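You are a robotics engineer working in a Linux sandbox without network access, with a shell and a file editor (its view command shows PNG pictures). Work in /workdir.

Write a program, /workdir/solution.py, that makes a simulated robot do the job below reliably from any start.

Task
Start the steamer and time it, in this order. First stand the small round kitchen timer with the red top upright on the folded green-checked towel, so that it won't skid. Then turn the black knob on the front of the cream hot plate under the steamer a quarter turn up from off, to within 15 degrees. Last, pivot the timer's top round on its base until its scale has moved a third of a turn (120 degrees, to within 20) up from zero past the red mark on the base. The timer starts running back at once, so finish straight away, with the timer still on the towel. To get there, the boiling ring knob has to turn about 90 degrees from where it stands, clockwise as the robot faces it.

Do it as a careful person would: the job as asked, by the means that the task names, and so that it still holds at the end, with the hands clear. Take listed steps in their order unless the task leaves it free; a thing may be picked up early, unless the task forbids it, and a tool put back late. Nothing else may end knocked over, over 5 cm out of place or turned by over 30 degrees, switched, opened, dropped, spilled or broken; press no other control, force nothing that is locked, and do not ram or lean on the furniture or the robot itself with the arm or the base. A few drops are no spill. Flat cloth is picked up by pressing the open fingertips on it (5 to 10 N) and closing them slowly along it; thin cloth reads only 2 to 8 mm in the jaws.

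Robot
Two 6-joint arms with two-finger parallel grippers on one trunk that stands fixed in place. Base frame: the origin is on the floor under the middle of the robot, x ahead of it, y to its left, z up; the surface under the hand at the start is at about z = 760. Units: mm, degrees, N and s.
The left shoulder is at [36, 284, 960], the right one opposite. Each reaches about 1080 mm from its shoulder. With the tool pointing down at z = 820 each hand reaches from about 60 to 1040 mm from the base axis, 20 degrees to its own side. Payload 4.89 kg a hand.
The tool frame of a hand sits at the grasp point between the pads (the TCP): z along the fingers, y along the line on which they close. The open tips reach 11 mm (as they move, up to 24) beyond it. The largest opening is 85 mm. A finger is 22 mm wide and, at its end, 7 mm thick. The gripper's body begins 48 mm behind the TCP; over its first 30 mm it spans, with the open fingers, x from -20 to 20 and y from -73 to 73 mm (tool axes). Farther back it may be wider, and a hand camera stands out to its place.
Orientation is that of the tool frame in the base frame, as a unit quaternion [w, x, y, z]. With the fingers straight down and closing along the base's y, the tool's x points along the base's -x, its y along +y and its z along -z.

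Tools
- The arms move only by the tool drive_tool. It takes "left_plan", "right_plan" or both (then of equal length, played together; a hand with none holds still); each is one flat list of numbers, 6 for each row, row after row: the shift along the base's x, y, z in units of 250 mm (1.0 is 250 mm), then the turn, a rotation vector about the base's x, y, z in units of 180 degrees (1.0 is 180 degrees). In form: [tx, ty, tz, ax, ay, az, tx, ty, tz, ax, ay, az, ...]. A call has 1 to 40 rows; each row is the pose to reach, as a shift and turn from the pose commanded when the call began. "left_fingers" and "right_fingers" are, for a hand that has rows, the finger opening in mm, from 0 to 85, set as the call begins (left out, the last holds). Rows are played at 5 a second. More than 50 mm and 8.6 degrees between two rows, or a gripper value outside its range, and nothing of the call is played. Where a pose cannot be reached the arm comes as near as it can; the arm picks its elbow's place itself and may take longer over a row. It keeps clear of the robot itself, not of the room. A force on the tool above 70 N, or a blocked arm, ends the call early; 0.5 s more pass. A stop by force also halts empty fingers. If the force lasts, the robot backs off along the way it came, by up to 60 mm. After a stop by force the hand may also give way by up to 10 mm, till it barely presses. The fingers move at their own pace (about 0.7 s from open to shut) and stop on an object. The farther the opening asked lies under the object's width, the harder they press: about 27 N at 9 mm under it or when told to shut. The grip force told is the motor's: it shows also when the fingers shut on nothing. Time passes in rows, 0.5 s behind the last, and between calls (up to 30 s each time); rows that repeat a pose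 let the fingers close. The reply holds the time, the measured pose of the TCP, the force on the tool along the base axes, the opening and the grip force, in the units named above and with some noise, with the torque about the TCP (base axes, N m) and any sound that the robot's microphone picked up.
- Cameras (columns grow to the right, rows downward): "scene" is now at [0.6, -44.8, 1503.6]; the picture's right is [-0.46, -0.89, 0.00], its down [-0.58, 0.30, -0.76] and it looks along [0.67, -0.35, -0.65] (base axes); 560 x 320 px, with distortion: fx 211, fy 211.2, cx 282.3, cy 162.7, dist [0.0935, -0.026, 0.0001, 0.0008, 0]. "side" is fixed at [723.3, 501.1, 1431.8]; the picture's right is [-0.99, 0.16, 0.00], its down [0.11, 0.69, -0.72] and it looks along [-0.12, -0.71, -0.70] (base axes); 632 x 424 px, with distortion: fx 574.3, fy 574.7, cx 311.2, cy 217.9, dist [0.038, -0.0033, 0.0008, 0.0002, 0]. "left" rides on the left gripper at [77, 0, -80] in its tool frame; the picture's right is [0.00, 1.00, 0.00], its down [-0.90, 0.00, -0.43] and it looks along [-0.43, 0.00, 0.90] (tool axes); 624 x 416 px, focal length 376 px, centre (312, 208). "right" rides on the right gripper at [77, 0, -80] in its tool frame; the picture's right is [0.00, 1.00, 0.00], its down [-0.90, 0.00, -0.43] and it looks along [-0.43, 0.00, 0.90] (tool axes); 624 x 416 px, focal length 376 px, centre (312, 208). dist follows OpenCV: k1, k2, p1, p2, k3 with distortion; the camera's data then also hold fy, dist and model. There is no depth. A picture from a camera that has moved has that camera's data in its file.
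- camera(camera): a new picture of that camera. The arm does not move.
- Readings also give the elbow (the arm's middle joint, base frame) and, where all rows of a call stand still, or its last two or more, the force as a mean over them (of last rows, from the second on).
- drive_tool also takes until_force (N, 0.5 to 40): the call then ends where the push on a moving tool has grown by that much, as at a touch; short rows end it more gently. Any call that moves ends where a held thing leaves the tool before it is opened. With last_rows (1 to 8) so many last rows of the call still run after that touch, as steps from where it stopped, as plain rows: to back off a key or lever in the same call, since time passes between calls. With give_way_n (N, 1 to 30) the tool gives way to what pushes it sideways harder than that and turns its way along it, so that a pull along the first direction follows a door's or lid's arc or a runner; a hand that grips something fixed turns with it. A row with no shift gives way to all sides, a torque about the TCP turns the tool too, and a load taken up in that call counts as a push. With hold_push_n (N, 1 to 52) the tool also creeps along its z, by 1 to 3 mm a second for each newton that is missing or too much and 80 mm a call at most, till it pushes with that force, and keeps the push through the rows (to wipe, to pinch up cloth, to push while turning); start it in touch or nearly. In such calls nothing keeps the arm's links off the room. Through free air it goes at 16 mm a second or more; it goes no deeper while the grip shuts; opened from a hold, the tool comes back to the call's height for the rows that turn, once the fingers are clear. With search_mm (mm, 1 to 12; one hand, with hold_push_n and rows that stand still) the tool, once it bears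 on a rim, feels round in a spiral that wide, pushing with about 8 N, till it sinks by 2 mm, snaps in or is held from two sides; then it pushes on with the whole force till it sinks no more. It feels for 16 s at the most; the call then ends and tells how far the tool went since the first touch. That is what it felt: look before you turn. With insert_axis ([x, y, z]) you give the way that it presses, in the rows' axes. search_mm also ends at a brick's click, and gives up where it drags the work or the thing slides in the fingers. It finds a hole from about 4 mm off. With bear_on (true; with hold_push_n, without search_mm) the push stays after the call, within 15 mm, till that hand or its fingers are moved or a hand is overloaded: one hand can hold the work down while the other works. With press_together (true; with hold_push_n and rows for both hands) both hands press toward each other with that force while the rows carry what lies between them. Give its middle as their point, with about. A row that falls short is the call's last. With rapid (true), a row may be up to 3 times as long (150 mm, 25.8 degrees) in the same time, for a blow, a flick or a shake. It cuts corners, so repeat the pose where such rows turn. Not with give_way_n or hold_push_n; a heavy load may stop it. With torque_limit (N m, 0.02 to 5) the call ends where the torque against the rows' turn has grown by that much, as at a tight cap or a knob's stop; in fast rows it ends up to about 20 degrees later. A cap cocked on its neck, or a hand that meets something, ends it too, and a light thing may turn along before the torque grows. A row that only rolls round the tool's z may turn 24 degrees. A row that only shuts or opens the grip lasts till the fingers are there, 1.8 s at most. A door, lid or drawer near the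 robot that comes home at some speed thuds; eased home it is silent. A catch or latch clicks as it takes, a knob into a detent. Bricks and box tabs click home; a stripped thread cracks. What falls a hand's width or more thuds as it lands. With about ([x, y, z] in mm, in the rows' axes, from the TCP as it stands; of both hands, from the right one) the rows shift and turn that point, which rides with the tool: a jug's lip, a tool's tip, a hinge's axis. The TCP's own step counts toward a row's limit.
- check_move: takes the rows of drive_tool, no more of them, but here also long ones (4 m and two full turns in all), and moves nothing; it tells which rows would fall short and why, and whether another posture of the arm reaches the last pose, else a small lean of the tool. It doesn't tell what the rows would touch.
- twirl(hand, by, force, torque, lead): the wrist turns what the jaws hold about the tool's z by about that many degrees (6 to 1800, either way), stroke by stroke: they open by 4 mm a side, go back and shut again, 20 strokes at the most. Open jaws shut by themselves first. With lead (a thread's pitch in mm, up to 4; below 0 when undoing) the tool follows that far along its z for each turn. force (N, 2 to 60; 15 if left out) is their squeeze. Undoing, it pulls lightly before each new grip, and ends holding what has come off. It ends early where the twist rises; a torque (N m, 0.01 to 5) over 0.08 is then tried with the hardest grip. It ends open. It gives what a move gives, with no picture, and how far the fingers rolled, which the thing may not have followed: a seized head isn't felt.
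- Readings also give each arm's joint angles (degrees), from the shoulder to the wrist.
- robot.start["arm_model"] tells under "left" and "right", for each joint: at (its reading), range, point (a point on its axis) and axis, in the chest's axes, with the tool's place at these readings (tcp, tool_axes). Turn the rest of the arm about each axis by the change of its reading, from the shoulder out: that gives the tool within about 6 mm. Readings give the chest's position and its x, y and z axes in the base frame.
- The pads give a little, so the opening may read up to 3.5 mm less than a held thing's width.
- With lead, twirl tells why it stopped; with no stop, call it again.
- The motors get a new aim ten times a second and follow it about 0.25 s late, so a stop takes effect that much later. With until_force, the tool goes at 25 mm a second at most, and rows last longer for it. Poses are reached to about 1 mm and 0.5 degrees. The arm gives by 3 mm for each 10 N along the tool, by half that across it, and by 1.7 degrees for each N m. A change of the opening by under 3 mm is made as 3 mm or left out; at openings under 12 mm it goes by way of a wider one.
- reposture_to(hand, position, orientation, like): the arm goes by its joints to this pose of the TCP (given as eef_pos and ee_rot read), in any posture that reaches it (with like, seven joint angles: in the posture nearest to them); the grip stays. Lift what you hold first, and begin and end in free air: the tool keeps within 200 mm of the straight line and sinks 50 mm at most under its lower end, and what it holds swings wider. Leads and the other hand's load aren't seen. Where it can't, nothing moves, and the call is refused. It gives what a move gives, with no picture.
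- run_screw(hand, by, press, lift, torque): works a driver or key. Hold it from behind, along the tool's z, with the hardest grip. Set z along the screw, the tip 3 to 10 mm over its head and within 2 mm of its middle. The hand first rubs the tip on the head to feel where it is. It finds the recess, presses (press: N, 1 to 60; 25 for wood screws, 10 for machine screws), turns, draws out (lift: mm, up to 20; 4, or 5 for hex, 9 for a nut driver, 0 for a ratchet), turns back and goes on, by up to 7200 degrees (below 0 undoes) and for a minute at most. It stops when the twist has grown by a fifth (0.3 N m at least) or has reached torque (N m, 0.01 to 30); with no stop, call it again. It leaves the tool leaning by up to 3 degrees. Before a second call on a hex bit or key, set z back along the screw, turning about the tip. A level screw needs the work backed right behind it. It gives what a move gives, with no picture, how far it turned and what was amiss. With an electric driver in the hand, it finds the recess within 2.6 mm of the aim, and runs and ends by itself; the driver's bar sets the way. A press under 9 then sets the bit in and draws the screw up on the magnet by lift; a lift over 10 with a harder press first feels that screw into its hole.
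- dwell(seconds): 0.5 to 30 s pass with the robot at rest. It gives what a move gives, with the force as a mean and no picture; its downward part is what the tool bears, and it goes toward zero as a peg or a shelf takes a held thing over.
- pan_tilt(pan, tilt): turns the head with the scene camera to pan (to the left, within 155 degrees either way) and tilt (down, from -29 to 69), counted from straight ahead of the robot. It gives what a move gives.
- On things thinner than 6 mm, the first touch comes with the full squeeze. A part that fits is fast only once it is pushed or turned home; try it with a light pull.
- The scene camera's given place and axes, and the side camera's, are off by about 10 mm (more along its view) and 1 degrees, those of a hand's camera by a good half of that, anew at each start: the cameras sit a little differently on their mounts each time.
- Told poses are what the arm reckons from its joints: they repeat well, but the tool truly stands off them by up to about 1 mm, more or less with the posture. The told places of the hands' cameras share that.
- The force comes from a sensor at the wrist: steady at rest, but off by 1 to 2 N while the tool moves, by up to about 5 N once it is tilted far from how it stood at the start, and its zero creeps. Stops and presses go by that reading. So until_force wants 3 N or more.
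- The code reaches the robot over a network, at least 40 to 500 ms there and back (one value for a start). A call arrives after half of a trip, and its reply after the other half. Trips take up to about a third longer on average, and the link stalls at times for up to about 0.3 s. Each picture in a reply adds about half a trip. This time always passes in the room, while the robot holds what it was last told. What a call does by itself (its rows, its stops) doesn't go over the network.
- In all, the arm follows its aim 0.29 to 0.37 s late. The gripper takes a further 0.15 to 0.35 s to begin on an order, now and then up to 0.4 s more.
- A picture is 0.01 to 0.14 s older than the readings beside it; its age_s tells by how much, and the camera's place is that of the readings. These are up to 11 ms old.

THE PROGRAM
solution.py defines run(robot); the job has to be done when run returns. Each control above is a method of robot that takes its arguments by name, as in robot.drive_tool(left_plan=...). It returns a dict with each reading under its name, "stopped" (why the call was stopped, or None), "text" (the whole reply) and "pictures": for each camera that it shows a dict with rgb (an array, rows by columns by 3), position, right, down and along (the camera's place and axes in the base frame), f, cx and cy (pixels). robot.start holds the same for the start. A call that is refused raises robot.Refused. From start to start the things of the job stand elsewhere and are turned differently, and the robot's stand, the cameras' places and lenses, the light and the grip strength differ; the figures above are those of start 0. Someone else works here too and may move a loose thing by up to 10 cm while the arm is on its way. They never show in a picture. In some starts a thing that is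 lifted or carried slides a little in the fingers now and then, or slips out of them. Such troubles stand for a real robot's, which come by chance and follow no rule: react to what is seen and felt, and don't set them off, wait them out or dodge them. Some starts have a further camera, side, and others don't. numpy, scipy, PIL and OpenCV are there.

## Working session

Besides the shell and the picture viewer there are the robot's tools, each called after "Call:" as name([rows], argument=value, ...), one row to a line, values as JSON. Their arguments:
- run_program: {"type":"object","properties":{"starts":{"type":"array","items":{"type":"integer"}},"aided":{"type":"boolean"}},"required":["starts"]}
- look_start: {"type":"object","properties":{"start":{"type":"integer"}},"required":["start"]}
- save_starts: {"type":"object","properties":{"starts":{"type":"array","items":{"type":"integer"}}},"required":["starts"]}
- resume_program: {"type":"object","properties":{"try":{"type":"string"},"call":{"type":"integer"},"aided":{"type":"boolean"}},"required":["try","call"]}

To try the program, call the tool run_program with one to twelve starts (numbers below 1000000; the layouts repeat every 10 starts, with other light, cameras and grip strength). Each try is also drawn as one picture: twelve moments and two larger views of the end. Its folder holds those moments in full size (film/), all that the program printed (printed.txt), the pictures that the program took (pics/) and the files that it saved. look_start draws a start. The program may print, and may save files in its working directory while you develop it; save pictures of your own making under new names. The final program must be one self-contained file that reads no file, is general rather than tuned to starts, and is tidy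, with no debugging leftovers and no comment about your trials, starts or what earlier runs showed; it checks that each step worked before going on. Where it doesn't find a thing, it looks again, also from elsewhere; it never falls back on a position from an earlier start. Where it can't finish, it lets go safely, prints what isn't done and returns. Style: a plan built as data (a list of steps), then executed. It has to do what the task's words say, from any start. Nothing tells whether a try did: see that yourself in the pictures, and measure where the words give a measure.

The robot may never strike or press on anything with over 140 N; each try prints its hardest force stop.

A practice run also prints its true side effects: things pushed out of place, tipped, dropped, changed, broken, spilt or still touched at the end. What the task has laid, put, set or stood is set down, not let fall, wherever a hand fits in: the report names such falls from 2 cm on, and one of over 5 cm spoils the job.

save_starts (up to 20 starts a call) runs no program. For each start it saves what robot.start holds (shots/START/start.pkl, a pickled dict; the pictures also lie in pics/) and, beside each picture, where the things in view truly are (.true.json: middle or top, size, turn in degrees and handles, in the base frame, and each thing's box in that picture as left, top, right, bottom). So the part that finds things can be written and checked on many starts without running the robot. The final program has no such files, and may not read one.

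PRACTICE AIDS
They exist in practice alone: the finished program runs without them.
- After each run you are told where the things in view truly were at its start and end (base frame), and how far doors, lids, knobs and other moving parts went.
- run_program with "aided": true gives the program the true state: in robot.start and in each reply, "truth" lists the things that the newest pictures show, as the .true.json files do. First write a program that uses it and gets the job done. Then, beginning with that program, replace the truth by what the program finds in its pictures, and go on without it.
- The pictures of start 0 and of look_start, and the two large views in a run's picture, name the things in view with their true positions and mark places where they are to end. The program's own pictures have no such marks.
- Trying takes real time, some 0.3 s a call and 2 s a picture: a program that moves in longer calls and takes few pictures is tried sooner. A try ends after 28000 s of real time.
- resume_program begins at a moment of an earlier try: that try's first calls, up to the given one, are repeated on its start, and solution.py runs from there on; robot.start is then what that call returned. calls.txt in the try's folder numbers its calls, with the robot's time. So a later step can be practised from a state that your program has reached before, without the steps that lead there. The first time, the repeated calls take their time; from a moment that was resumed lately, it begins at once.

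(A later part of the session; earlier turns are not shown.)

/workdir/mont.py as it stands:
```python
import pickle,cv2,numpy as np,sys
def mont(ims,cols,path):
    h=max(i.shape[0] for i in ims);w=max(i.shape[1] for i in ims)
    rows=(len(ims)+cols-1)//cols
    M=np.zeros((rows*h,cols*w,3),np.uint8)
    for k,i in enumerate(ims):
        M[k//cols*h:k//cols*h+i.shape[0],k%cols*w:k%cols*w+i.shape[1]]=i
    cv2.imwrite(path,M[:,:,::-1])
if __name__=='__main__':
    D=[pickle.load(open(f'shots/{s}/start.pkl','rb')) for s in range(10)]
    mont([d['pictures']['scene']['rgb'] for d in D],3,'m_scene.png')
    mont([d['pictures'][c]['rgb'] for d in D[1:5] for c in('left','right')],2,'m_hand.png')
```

View /workdir/runs/002_start5/pics/000_side.png

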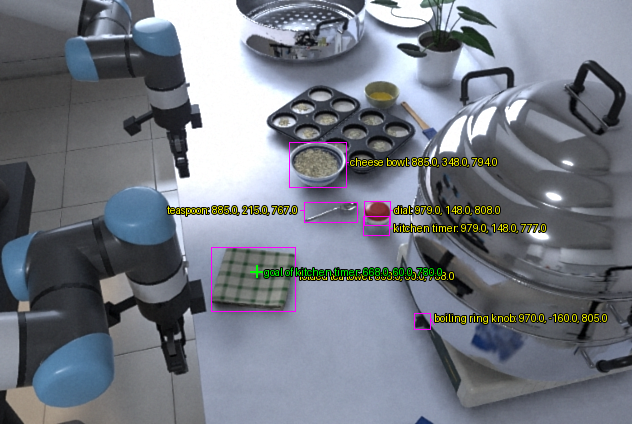

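```bash
cd /workdir; ls -R runs; python3 -c "
import pickle,cv2
from mont import mont
D=[pickle.load(open(f'shots/{s}/start.pkl','rb')) for s in range(20)]
for s,d in enumerate(D): print(s,{c:(p['rgb'].shape,round(p['f'])) for c,p in d['pictures'].items()}, d['pictures']['side']['position'],d['pictures']['scene']['position'])
mont([d['pictures']['side']['rgb'] for d in D[1:7]],3,'m_side.png')
"
```

```text
runs:
002_start5

runs/002_start5:
pics

runs/002_start5/pics:
000_left.json
000_left.png
000_right.json
000_right.png
000_scene.json
000_scene.png
000_side.json
000_side.png
0 {'scene': ((320, 560, 3), 211), 'right': ((416, 624, 3), 376), 'left': ((416, 624, 3), 376), 'side': ((424, 632, 3), 574)} [ 723.3  501.1 1431.8] [ 6.0000e-01 -4.4800e+01  1.5036e+03]
1 {'scene': ((320, 560, 3), 186), 'right': ((416, 624, 3), 376), 'left': ((416, 624, 3), 376), 'side': ((424, 632, 3), 574)} [ 762.3  598.2 1291.2] [   7.8    1.8 1501.5]
2 {'scene': ((320, 560, 3), 193), 'right': ((416, 624, 3), 376), 'left': ((416, 624, 3), 376), 'side': ((424, 632, 3), 574)} [ 841.3  536.4 1314.9] [   9.6    2.  1504.7]
3 {'scene': ((320, 560, 3), 202), 'right': ((416, 624, 3), 376), 'left': ((416, 624, 3), 376), 'side': ((424, 632, 3), 558)} [ 475.   587.8 1405.9] [   2.2   33.5 1502.4]
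4 {'scene': ((320, 560, 3), 261), 'right': ((416, 624, 3), 376), 'left': ((416, 624, 3), 376), 'side': ((424, 632, 3), 574)} [ 843.1  697.  1313.6] [  11.1   10.2 1508.8]
5 {'scene': ((320, 560, 3), 200), 'right': ((416, 624, 3), 376), 'left': ((416, 624, 3), 376), 'side': ((424, 632, 3), 574)} [ 591.6 -745.9 1760.7] [ 1.1000e+00 -1.2300e+01  1.4922e+03]
6 {'scene': ((320, 560, 3), 239), 'right': ((416, 624, 3), 376), 'left': ((416, 624, 3), 376), 'side': ((424, 632, 3), 574)} [ 831.1  622.6 1466.7] [  -7.3   15.2 1482.6]
7 {'scene': ((320, 560, 3), 188), 'right': ((416, 624, 3), 376), 'left': ((416, 624, 3), 376), 'side': ((424, 632, 3), 574)} [ 269.2  337.9 1448.2] [   8.4  -25.3 1509.1]
8 {'scene': ((320, 560, 3), 256), 'right': ((416, 624, 3), 376), 'left': ((416, 624, 3), 376), 'side': ((424, 632, 3), 574)} [ 809.4  402.5 1474.6] [   3.7  -29.5 1502.6]
9 {'scene': ((320, 560, 3), 211), 'right': ((416, 624, 3), 376), 'left': ((416, 624, 3), 376), 'side': ((424, 632, 3), 574)} [ 781.6  640.1 1323.7] [   9.2  -12.9 1505.6]
10 {'scene': ((320, 560, 3), 260), 'right': ((416, 624, 3), 376), 'left': ((416, 624, 3), 376), 'side': ((424, 632, 3), 574)} [ 645.8  534.3 1297.4] [   2.2   23.9 1497.4]
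11 {'scene': ((320, 560, 3), 217), 'right': ((416, 624, 3), 376), 'left': ((416, 624, 3), 376), 'side': ((424, 632, 3), 569)} [ 790.4  554.6 1287.3] [   2.9  -37.2 1506.2]
12 {'scene': ((320, 560, 3), 198), 'right': ((416, 624, 3), 376), 'left': ((416, 624, 3), 376), 'side': ((424, 632, 3), 574)} [ 255.9 -432.4 1555. ] [   4.6   26.2 1502.2]
13 {'scene': ((320, 560, 3), 212), 'right': ((416, 624, 3), 376), 'left': ((416, 624, 3), 376), 'side': ((424, 632, 3), 574)} [ 859.1  596.5 1342.4] [   1.8   16.  1494. ]
14 {'scene': ((320, 560, 3), 254), 'right': ((416, 624, 3), 376), 'left': ((416, 624, 3), 376), 'side': ((424, 632, 3), 574)} [ 857.   676.5 1415.2] [  -5.4  -13.9 1484.5]
15 {'scene': ((320, 560, 3), 255), 'right': ((416, 624, 3), 376), 'left': ((416, 624, 3), 376), 'side': ((424, 632, 3), 574)} [ 740.7 -472.1 1565.7] [ 5.1000e+00 -6.0000e-01  1.4969e+03]
16 {'scene': ((320, 560, 3), 205), 'right': ((416, 624, 3), 376), 'left': ((416, 624, 3), 376), 'side': ((424, 632, 3), 574)} [ 824.8  631.2 1383.3] [  -7.2   15.8 1482.7]
17 {'scene': ((320, 560, 3), 208), 'right': ((416, 624, 3), 376), 'left': ((416, 624, 3), 376), 'side': ((424, 632, 3), 574)} [ 686.8  614.4 1302.9] [   3.8   29.5 1502.8]
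18 {'scene': ((320, 560, 3), 219), 'right': ((416, 624, 3), 376), 'left': ((416, 624, 3), 376), 'side': ((424, 632, 3), 574)} [ 749.1  357.1 1467.1] [   2.6  -10.3 1494. ]
19 {'scene': ((320, 560, 3), 185), 'right': ((416, 624, 3), 376), 'left': ((416, 624, 3), 376), 'side': ((424, 632, 3), 574)} [ 831.5  561.4 1470.6] [  -5.7   19.  1485.3]
```

View /workdir/m_side.png

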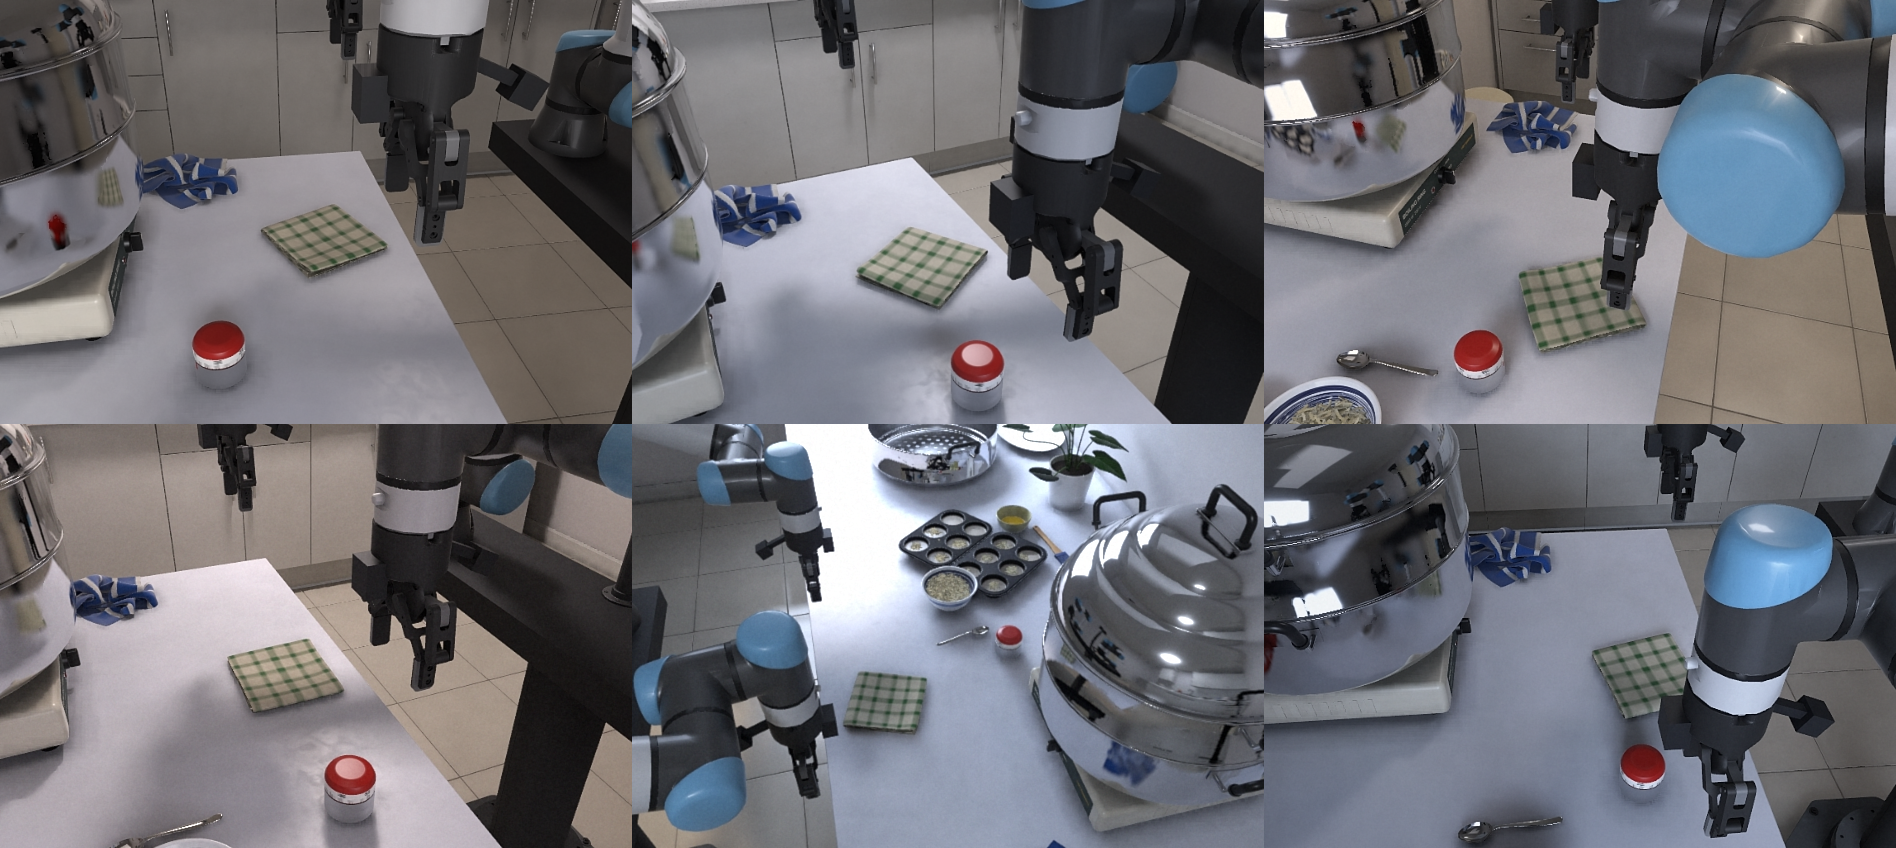

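```bash
cd /workdir; mkdir -p dev; cat > dev/lib.py <<'E'
import numpy as np, cv2, pickle, json
from scipy.spatial.transform import Rotation as Rot
np.set_printoptions(precision=1, suppress=True, linewidth=160)
DOWN=np.array([[-1.,0,0],[0,1,0],[0,0,-1]])
def rot(axis,deg):
    a=np.array(axis,float); return Rot.from_rotvec(a/np.linalg.norm(a)*np.radians(deg)).as_matrix()
X,Y,Z=np.eye(3)
def quat2R(q): return Rot.from_quat([q[1],q[2],q[3],q[0]]).as_matrix()
def R2quat(R):
    q=Rot.from_matrix(R).as_quat(); return [float(q[3]),float(q[0]),float(q[1]),float(q[2])]
class Bot:
    def __init__(s,robot):
        s.r=robot; s.last=dict(robot.start); s.truth={}; s.note(robot.start); s.n=0; s.log=[]
    def note(s,rep):
        s.last.update(rep)
        for t in (rep.get('truth') or []) if not isinstance(rep.get('truth'),dict) else rep['truth']['things']:
            s.truth[t['name']]=t
        return rep
    def pose(s,h): return np.array(s.last[h+'_eef_pos'],float),quat2R(s.last[h+'_ee_rot'])
    def rows(s,h,way,step=45,turn=8):
        p0,R0=s.pose(h); p,R=p0,R0; out=[]
        for q,Q in way:
            q=np.array(q,float); rv=Rot.from_matrix(Q@R.T).as_rotvec()
            n=max(1,int(np.ceil(max(np.linalg.norm(q-p)/step,np.degrees(np.linalg.norm(rv))/turn))))
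            for k in range(1,n+1):
                Rk=Rot.from_rotvec(rv*k/n).as_matrix()@R
                out.append(np.r_[(p+(q-p)*k/n-p0)/250,Rot.from_matrix(Rk@R0.T).as_rotvec()/np.pi])
            p,R=q,Q
        return out
    def go(s,h,way,fingers=None,step=45,turn=8,**kw):
        rows=s.rows(h,way,step,turn)
        a={h+'_plan':[float(v) for r in rows for v in r]}
        if fingers is not None: a[h+'_fingers']=fingers
        rep=s.note(s.r.drive_tool(**a,**kw)); s.show(h,rep); return rep
    def grip(s,h,w,n=1,**kw):
        rep=s.note(s.r.drive_tool(**{h+'_plan':[0.]*6*n,h+'_fingers':w},**kw)); s.show(h,rep); return rep
    def show(s,h,rep):
        print('t',rep['t'],h,'pos',rep[h+'_eef_pos'],'F',rep[h+'_wrist_force'],'T',rep[h+'_torque'],'w',rep[h+'_width'],rep[h+'_gripper_force'],'q',rep[h+'_joint angles'],'stop',rep['stopped'],'pics',list(rep.get('pictures',{})))
    def pic(s,c,name=None):
        rep=s.note(s.r.camera(camera=c)); p=rep['pictures'][c]
        if name: pickle.dump({'pic':p,'last':{k:v for k,v in s.last.items() if k!='pictures'},'truth':s.truth},open(name+'.pkl','wb'))
        return p
E
cat > dev/e1.py <<'E'
def run(robot):
    b=Bot(robot)
    print(type(robot.start.get('truth')), robot.start.get('truth'))
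    K=np.array(b.truth['boiling ring knob']['handles'][0]); T=np.array(b.truth['kitchen timer']['centre'])
    R=rot(Y,-45)@DOWN
    rep=b.go('right',[(K+[-130,0,130],R)]); print(rep['text']); print(rep.keys())
    b.pic('right','k1')
    b.go('right',[(K+[-60,0,50],R)]); b.pic('right','k2'); b.pic('side')
    b.go('right',[(K+[-35,0,35],R)]); b.pic('right','k3'); b.pic('side'); rep=b.r.camera(camera='scene'); print(rep['text'])
    b.go('right',[(K+[-40,-50,35],rot(Z,35)@R)]); b.pic('right','k4')
    b.go('right',[(K+[-200,-150,200],R)])
    b.go('left',[(T+[0,0,120],DOWN)]); b.pic('left','t1')
    R=rot(Y,-45)@DOWN
    b.go('left',[(T+[-30,0,90],R)]); b.pic('left','t2')
    b.go('left',[(T+[-30,0,60],R)]); b.pic('left','t3'); b.pic('side')
    b.go('left',[(T+[-10,30,70],rot(Z,-60)@R)]); b.pic('left','t4')
    b.go('left',[(T+[-100,100,200],DOWN)])
E
cat dev/lib.py dev/e1.py > solution.py
```

```text
(no output)
```

Call:
run_program(starts=[3], aided=true)

```text
start 3: the program ran to its end; ended at 26 s after 22 calls; force stops 0; side effects: none; picture: runs/003_start3/film.png
truly, at the start (base frame, mm): kitchen timer middle [709.0, 191.0, 777.0], turned -81.0 degrees; folded tea towel middle [617.0, 33.0, 768.0], turned 121.0 degrees; boiling ring knob middle [920.0, -160.0, 805.0], turned to 0.0 degrees (shut 0.0, open 165.0); dial middle [709.0, 191.0, 808.0], turned to 0.0 degrees (shut 0.0, open 355.0); dish cloth middle [844.0, -429.0, 774.0], its own corners [[758.0, -464.0, 761.0], [858.0, -326.0, 762.0], [944.0, -397.0, 761.0], [768.0, -528.0, 762.0]], 33% lying open; cheese bowl middle [835.0, 348.0, 794.0], turned -50.0 degrees; teaspoon middle [835.0, 215.0, 767.0], turned 7.0 degrees; lower steamer tray middle [1110.0, -160.0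, 1090.0], turned -90.0 degrees; steamer pot middle [1110.0, -160.0, 961.0], turned -90.0 degrees
truly, at the end (base frame, mm): kitchen timer middle [709.0, 191.0, 777.0], turned -81.0 degrees; folded tea towel middle [617.0, 33.0, 768.0], turned 121.0 degrees; boiling ring knob middle [920.0, -160.0, 805.0], turned to 0.0 degrees (shut 0.0, open 165.0); dial middle [709.0, 191.0, 808.0], turned to 0.0 degrees (shut 0.0, open 355.0); dish cloth middle [844.0, -429.0, 774.0], its own corners [[758.0, -464.0, 761.0], [858.0, -326.0, 762.0], [944.0, -397.0, 761.0], [768.0, -528.0, 762.0]], 33% lying open; cheese bowl middle [835.0, 348.0, 794.0], turned -50.0 degrees; teaspoon middle [835.0, 215.0, 767.0], turned 7.0 degrees; lower steamer tray middle [1110.0, -160.0, 1090.0], turned -90.0 degrees; steamer pot middle [1110.0, -160.0, 961.0], turned -90.0 degrees
truly, parts that move: boiling ring knob turns from 0 (shut) to 165 (open) degrees: 0 at the start, 0 to 0 on the way, 0 at the end; dial turns from 0 (shut) to 355 (open) degrees: 0 at the start, 0 to 0 on the way, 0 at the end
orce: [0.0, 0.0, 0.2]
left_torque: [0.03, 0.0, 0.0]
left_width: 85.2
left_gripper_force: 0.1
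left_joint angles: [10.4, 3.1, 0.0, 104.7, 107.9, 90.0, 10.4]
left_elbow: [82.2, 408.9, 1384.0]
right_eef_pos: [782.6, -159.7, 934.9]
right_ee_rot: [0.38, 0.0, 0.925, 0.0]
right_wrist_force: [1.3, 1.1, -0.5]
right_torque: [-0.13, 0.08, -0.11]
right_width: 85.2
right_gripper_force: 0.0
right_joint angles: [12.5, 34.6, 0.0, 99.3, 177.9, 98.8, 9.1]
right_elbow: [294.0, -361.0, 1310.1]
right joints allow a turn about the tool's z of: [160.0, -180.0]
chest position: [0.0, -0.1, 959.9]
chest axes: [[1.0, 0.0, 0.0], [0.0, 1.0, 0.0], [0.0, 0.0, 1.0]]
head pan, tilt: [20.8, 42.5]
dict_keys(['stopped', 'text', 't', 'left_eef_pos', 'left_ee_rot', 'left_wrist_force', 'left_torque', 'left_width', 'left_gripper_force', 'left_joint angles', 'left_elbow', 'right_eef_pos', 'right_ee_rot', 'right_wrist_force', 'right_torque', 'right_width', 'right_gripper_force', 'right_joint angles', 'right_elbow', "right joints allow a turn about the tool's z of", 'chest position', 'chest axes', 'head pan, tilt', 'truth', 'pictures'])
t 4.0 right pos [853.6, -160.6, 854.6] F [1.6, 1.1, -0.6] T [-0.14, 0.11, -0.12] w 85.2 0.0 q [11.2, 48.8, 0.0, 87.8, 181.1, 97.8, 8.1] stop None pics []
t 6.1 right pos [877.8, -159.0, 840.0] F [1.7, 0.8, 0.1] T [-0.11, 0.16, -0.08] w 85.2 0.1 q [11.0, 52.5, 0.0, 82.8, 180.1, 98.0, 7.6] stop None pics []
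taken
t 9.6 right pos [873.5, -210.8, 840.6] F [0.8, 0.9, 0.1] T [-0.12, 0.08, 0.0] w 85.2 0.0 q [-2.1, 49.6, 0.0, 87.4, 175.8, 64.3, -28.2] stop None pics []
t 12.3 right pos [712.5, -310.0, 1004.7] F [1.5, 0.7, -0.3] T [-0.11, 0.15, -0.11] w 85.2 0.0 q [-3.0, 15.6, 0.0, 116.7, 177.3, 87.6, -1.9] stop None pics []
t 14.2 left pos [709.0, 190.8, 896.4] F [0.1, -0.1, -0.3] T [0.0, 0.02, 0.01] w 85.2 0.0 q [8.2, 32.4, 0.0, 84.9, 117.1, 90.0, 8.2] stop None pics []
t 16.8 left pos [678.7, 191.5, 868.3] F [0.1, -0.2, 0.7] T [0.09, 0.07, -0.02] w 85.2 0.1 q [11.6, 33.1, 0.0, 119.5, 197.4, 98.1, 8.0] stop None pics []
t 18.4 left pos [679.1, 190.8, 836.6] F [-0.6, -0.5, 0.1] T [0.11, -0.04, 0.02] w 85.2 0.1 q [11.6, 37.3, 0.0, 119.3, 201.0, 98.0, 8.2] stop None pics []
t 21.9 left pos [698.6, 220.7, 846.4] F [-1.5, 1.4, 0.5] T [-0.1, -0.18, 0.05] w 85.2 0.0 q [-8.7, 33.6, 0.0, 114.2, 168.1, 48.8, -60.9] stop None pics []
t 25.4 left pos [609.3, 291.7, 977.5] F [-0.2, 0.3, 0.0] T [-0.03, 0.0, 0.01] w 85.2 0.1 q [-0.6, 11.9, 0.0, 101.7, 113.7, 89.9, -0.6] stop None pics []
```

```bash
cd /workdir; ls -R runs/003_start3; head -c 1500 runs/003_start3/printed.txt; cat runs/003_start3/calls.txt; python3 -c "
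import pickle,cv2
from mont import mont
mont([pickle.load(open(f'runs/003_start3/{n}.pkl','rb'))['pic']['rgb'] for n in 'k1 k2 k3 k4 t1 t2 t3 t4'.split()],2,'m.png')"
```

```text
runs/003_start3:
calls.txt
film
film.png
k1.pkl
k2.pkl
k3.pkl
k4.pkl
pics
printed.txt
solution.py
t1.pkl
t2.pkl
t3.pkl
t4.pkl

runs/003_start3/film:
00_0s.png
01_6s.png
02_6s.png
03_7s.png
04_7s.png
05_14s.png
06_14s.png
07_19s.png
08_19s.png
09_25s.png
10_25s.png
11_26s.png

runs/003_start3/pics:
000_left.json
000_left.png
000_right.json
000_right.png
000_scene.json
000_scene.png
000_side.json
000_side.png
002_right.json
002_right.png
004_right.json
004_right.png
005_side.json
005_side.png
008_right.json
008_right.png
009_side.json
009_side.png
010_scene.json
010_scene.png
012_right.json
012_right.png
016_left.json
016_left.png
018_left.json
018_left.png
020_left.json
020_left.png
021_side.json
021_side.png
024_left.json
024_left.png
<class 'list'> [{'name': 'kitchen timer', 'centre': [709.0, 191.0, 777.0], 'size': [62.0, 62.0, 34.0], 'yaw': -81.0, 'tilt': 0, 'foot_top_z': [760.0, 794.0]}, {'name': 'folded tea towel', 'centre': [617.0, 33.0, 768.0], 'size': [158.0, 164.0, 17.0], 'yaw': 121.0, 'tilt': 0, 'foot_top_z': [759.0, 777.0]}, {'name': 'boiling ring knob', 'centre': [920.0, -160.0, 805.0], 'handles': [[913.0, -160.0, 805.0]], 'moves': 'turns', 'axis': [1.0, 0.0, 0.0], 'pivot': [929.0, -160.0, 805.0], 'now': 0.0, 'shut_open': [0.0, 165.0]}, {'name': 'dial', 'centre': [709.0, 191.0, 808.0], 'moves': 'turns', 'axis': [0.0, 0.0, -1.0], 'pivot': [709.0, 191.0, 799.0], 'now': 0.0, 'shut_open': [0.0, 355.0]}, {'name': 'dish cloth', 'centre': [844.0, -429.0, 774.0], 'corners': [[941.0, -489.0, 764.0], [858.0, -326.0, 762.0], [753.0, -381.0, 761.0], [768.0, -528.0, 762.0]], 'top_z': 814.0, 'own_corners':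 [[758.0, -464.0, 761.0], [858.0, -326.0, 762.0], [944.0, -397.0, 761.0], [768.0, -528.0, 762.0]], 'lies_open': 0.33}, {'name': 'cheese bowl', 'centre': [835.0, 348.0, 794.0], 'size': [143.0, 141.0, 67.0], 'yaw': -50.0, 'tilt': 0, 'foot_top_z': [760.0, 827.0]}, {'name': 'teaspoon', 'centre': [835.0, 215.0, 767.0], 'size': [140.0, 29.0, 14.0], 'yaw': 7.0, 'tilt': 0, 'foot_top_z': [760.0, 774.0], 'handles': [[816.0, 212.0, 767.0]]}, {'name': 'lower steamer tray', 'centre': [1110.0, -160.0, 1090.0], 'size': [579.0, 453.0, 180.0], 'yaw': -90.0, 'tilt': 0, 'foot_top_z': [1000.0, 1180.0], 'handles': [[1110.0, -4391 2.0 s drive_tool
2 2.3 s camera
3 4.0 s drive_tool
4 4.3 s camera
5 4.8 s camera
6 6.1 s drive_tool
7 6.5 s camera
8 6.9 s camera
9 7.4 s camera
10 9.6 s drive_tool
11 9.9 s camera
12 12.3 s drive_tool
13 14.2 s drive_tool
14 14.5 s camera
15 16.8 s drive_tool
16 17.1 s camera
17 18.4 s drive_tool
18 18.8 s camera
19 19.2 s camera
20 21.9 s drive_tool
21 22.2 s camera
22 25.4 s drive_tool
```

View /workdir/runs/003_start3/film.png

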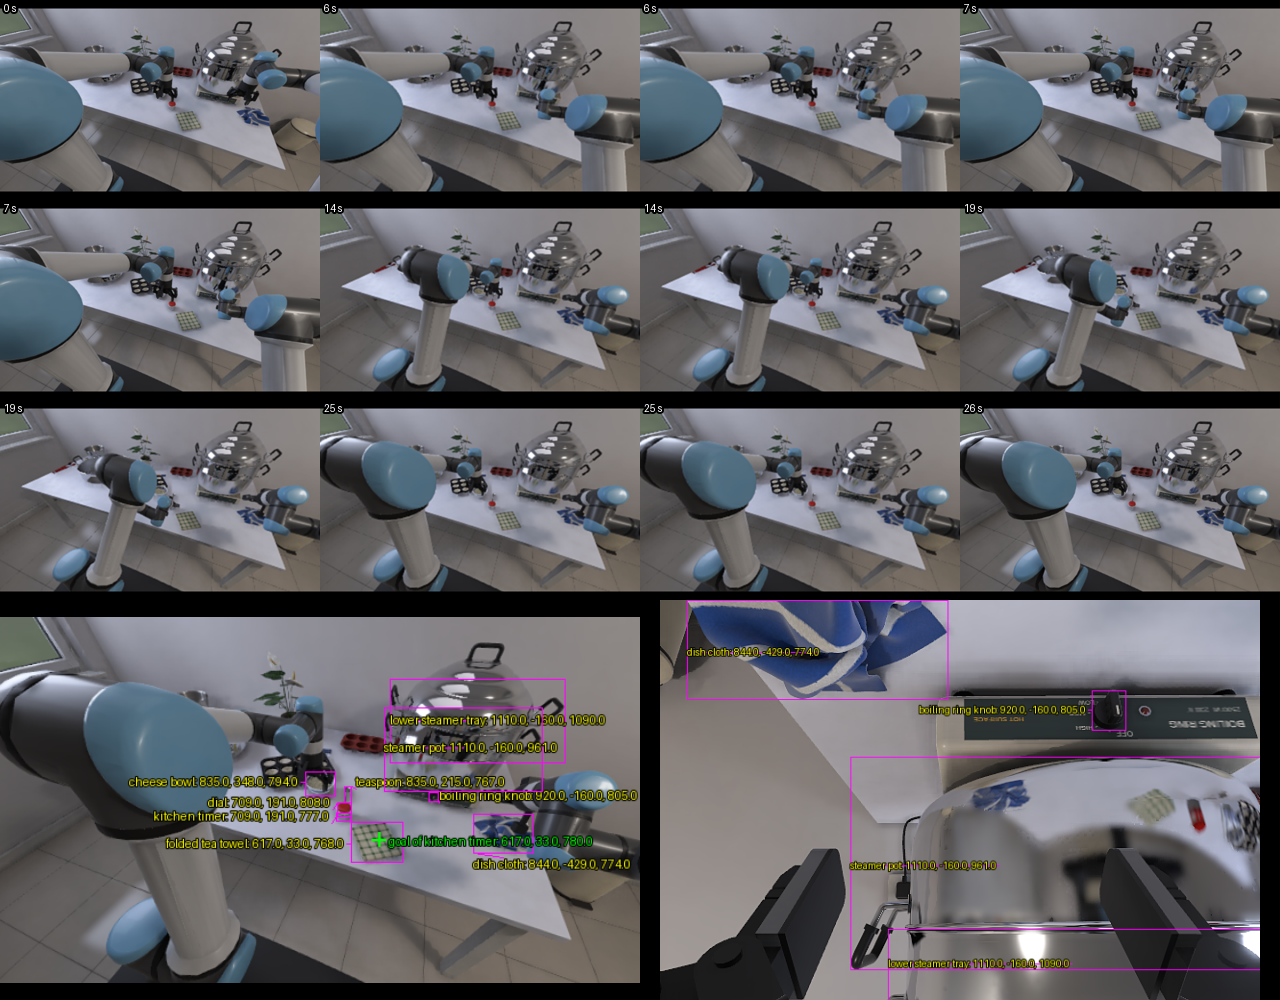

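View /workdir/m.png

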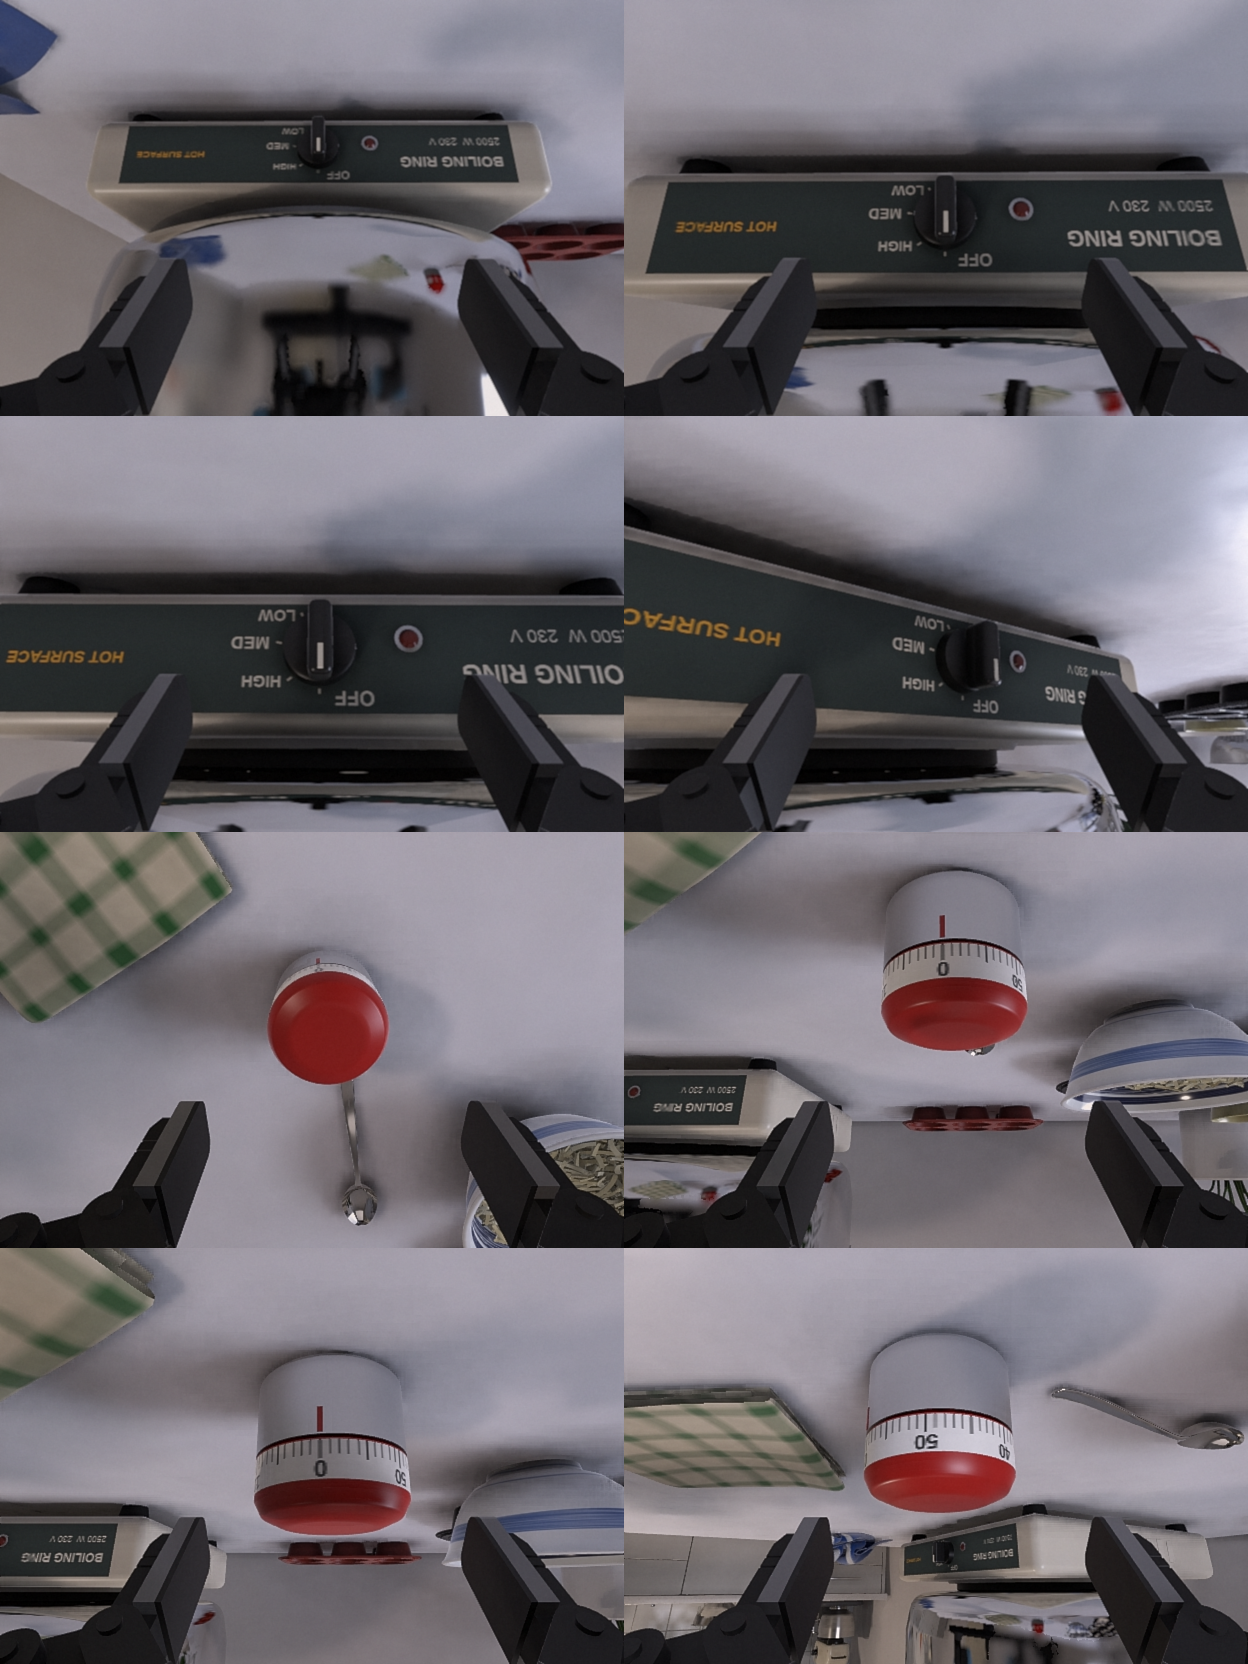

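```bash
cd /workdir; cat > dev/vis.py <<'E'
import numpy as np,cv2,pickle
def load(p): return pickle.load(open(p,'rb'))
def proj(p,P):
    d=np.asarray(P,float)-p['position']; z=d@p['along']
    return np.stack([p['cx']+p['f']*(d@p['right'])/z,p['cy']+p['f']*(d@p['down'])/z],-1)
def ray(p,uv):
    uv=np.asarray(uv,float)
    return p['along']+((uv[...,0:1]-p['cx'])/p['f'])*p['right']+((uv[...,1:2]-p['cy'])/p['f'])*p['down']
def samp(p,P):
    uv=proj(p,P).astype(np.float32); return cv2.remap(p['rgb'],uv[...,0],uv[...,1],cv2.INTER_CUBIC)
E
cat > t.py <<'E'
import sys; sys.path.insert(0,'dev')
from vis import *; from mont import mont
ims=[]
for n,c in (('k3',(320,225)),('k4',(345,240)),('k1',(318,140)),('k2',(320,212))):
    p=load(f'runs/003_start3/{n}.pkl')['pic']
    print(n,p['position'],p['along'])
    im=p['rgb'][c[1]-60:c[1]+60,c[0]-60:c[0]+60]
    im=(255*(im/255.)**0.5).astype(np.uint8)
    im=cv2.resize(im,None,fx=5,fy=5,interpolation=cv2.INTER_CUBIC)
    def dr(P,col):
        uv=(proj(p,P)-np.array(c)+60+0.0)*5
        cv2.polylines(im,[np.round(uv).astype(np.int32)],True,col,1)
    a=np.linspace(0,6.283,60)
    dr(np.c_[929+0*a,-160+17*np.cos(a),805+17*np.sin(a)],(0,255,0))
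    dr(np.array([[907,-164,790],[907,-164,820],[907,-156,820],[907,-156,790]]),(255,255,0))
    ims.append(im)
mont(ims,2,'m.png')
E
python3 t.py
```

```text
k3 [ 767.  -159.2  841.2] [ 0.9455 -0.0024 -0.3258]
k4 [ 782.9 -275.1  841.6] [ 0.771   0.5461 -0.3277]
k1 [ 671.7 -160.1  937.3] [ 0.9421 -0.001  -0.3355]
k2 [ 743.  -160.7  856.1] [ 0.9444  0.     -0.329 ]
```

View /workdir/m.png

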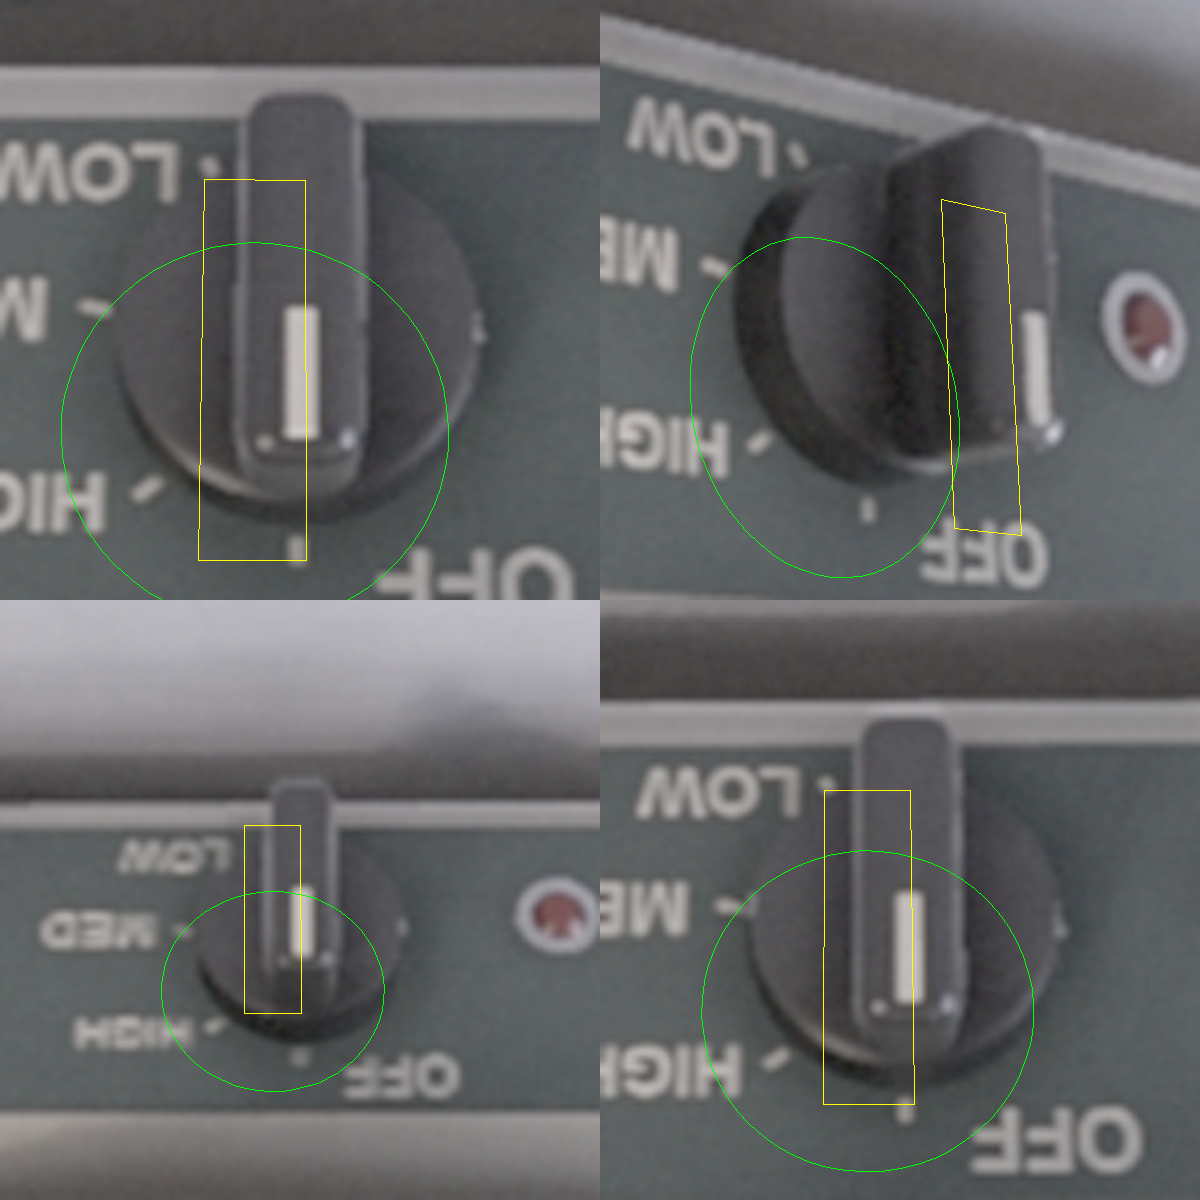

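```bash
cd /workdir; cat > t.py <<'E'
import sys; sys.path.insert(0,'dev')
from vis import *; from mont import mont
ims=[]
for s,c in ((4,'right'),(2,'right')):
    p=load(f'shots/{s}/start.pkl')['pictures'][c]
    im=p['rgb'][236:416]
    im=(255*(im/255.)**0.5).astype(np.uint8)
    ims+= [cv2.resize(im[:,0:220],None,fx=3.5,fy=3.5,interpolation=cv2.INTER_CUBIC),cv2.resize(im[:,404:624],None,fx=3.5,fy=3.5,interpolation=cv2.INTER_CUBIC)]
mont(ims,2,'m.png')
E
python3 t.py
```

```text
(no output)
```

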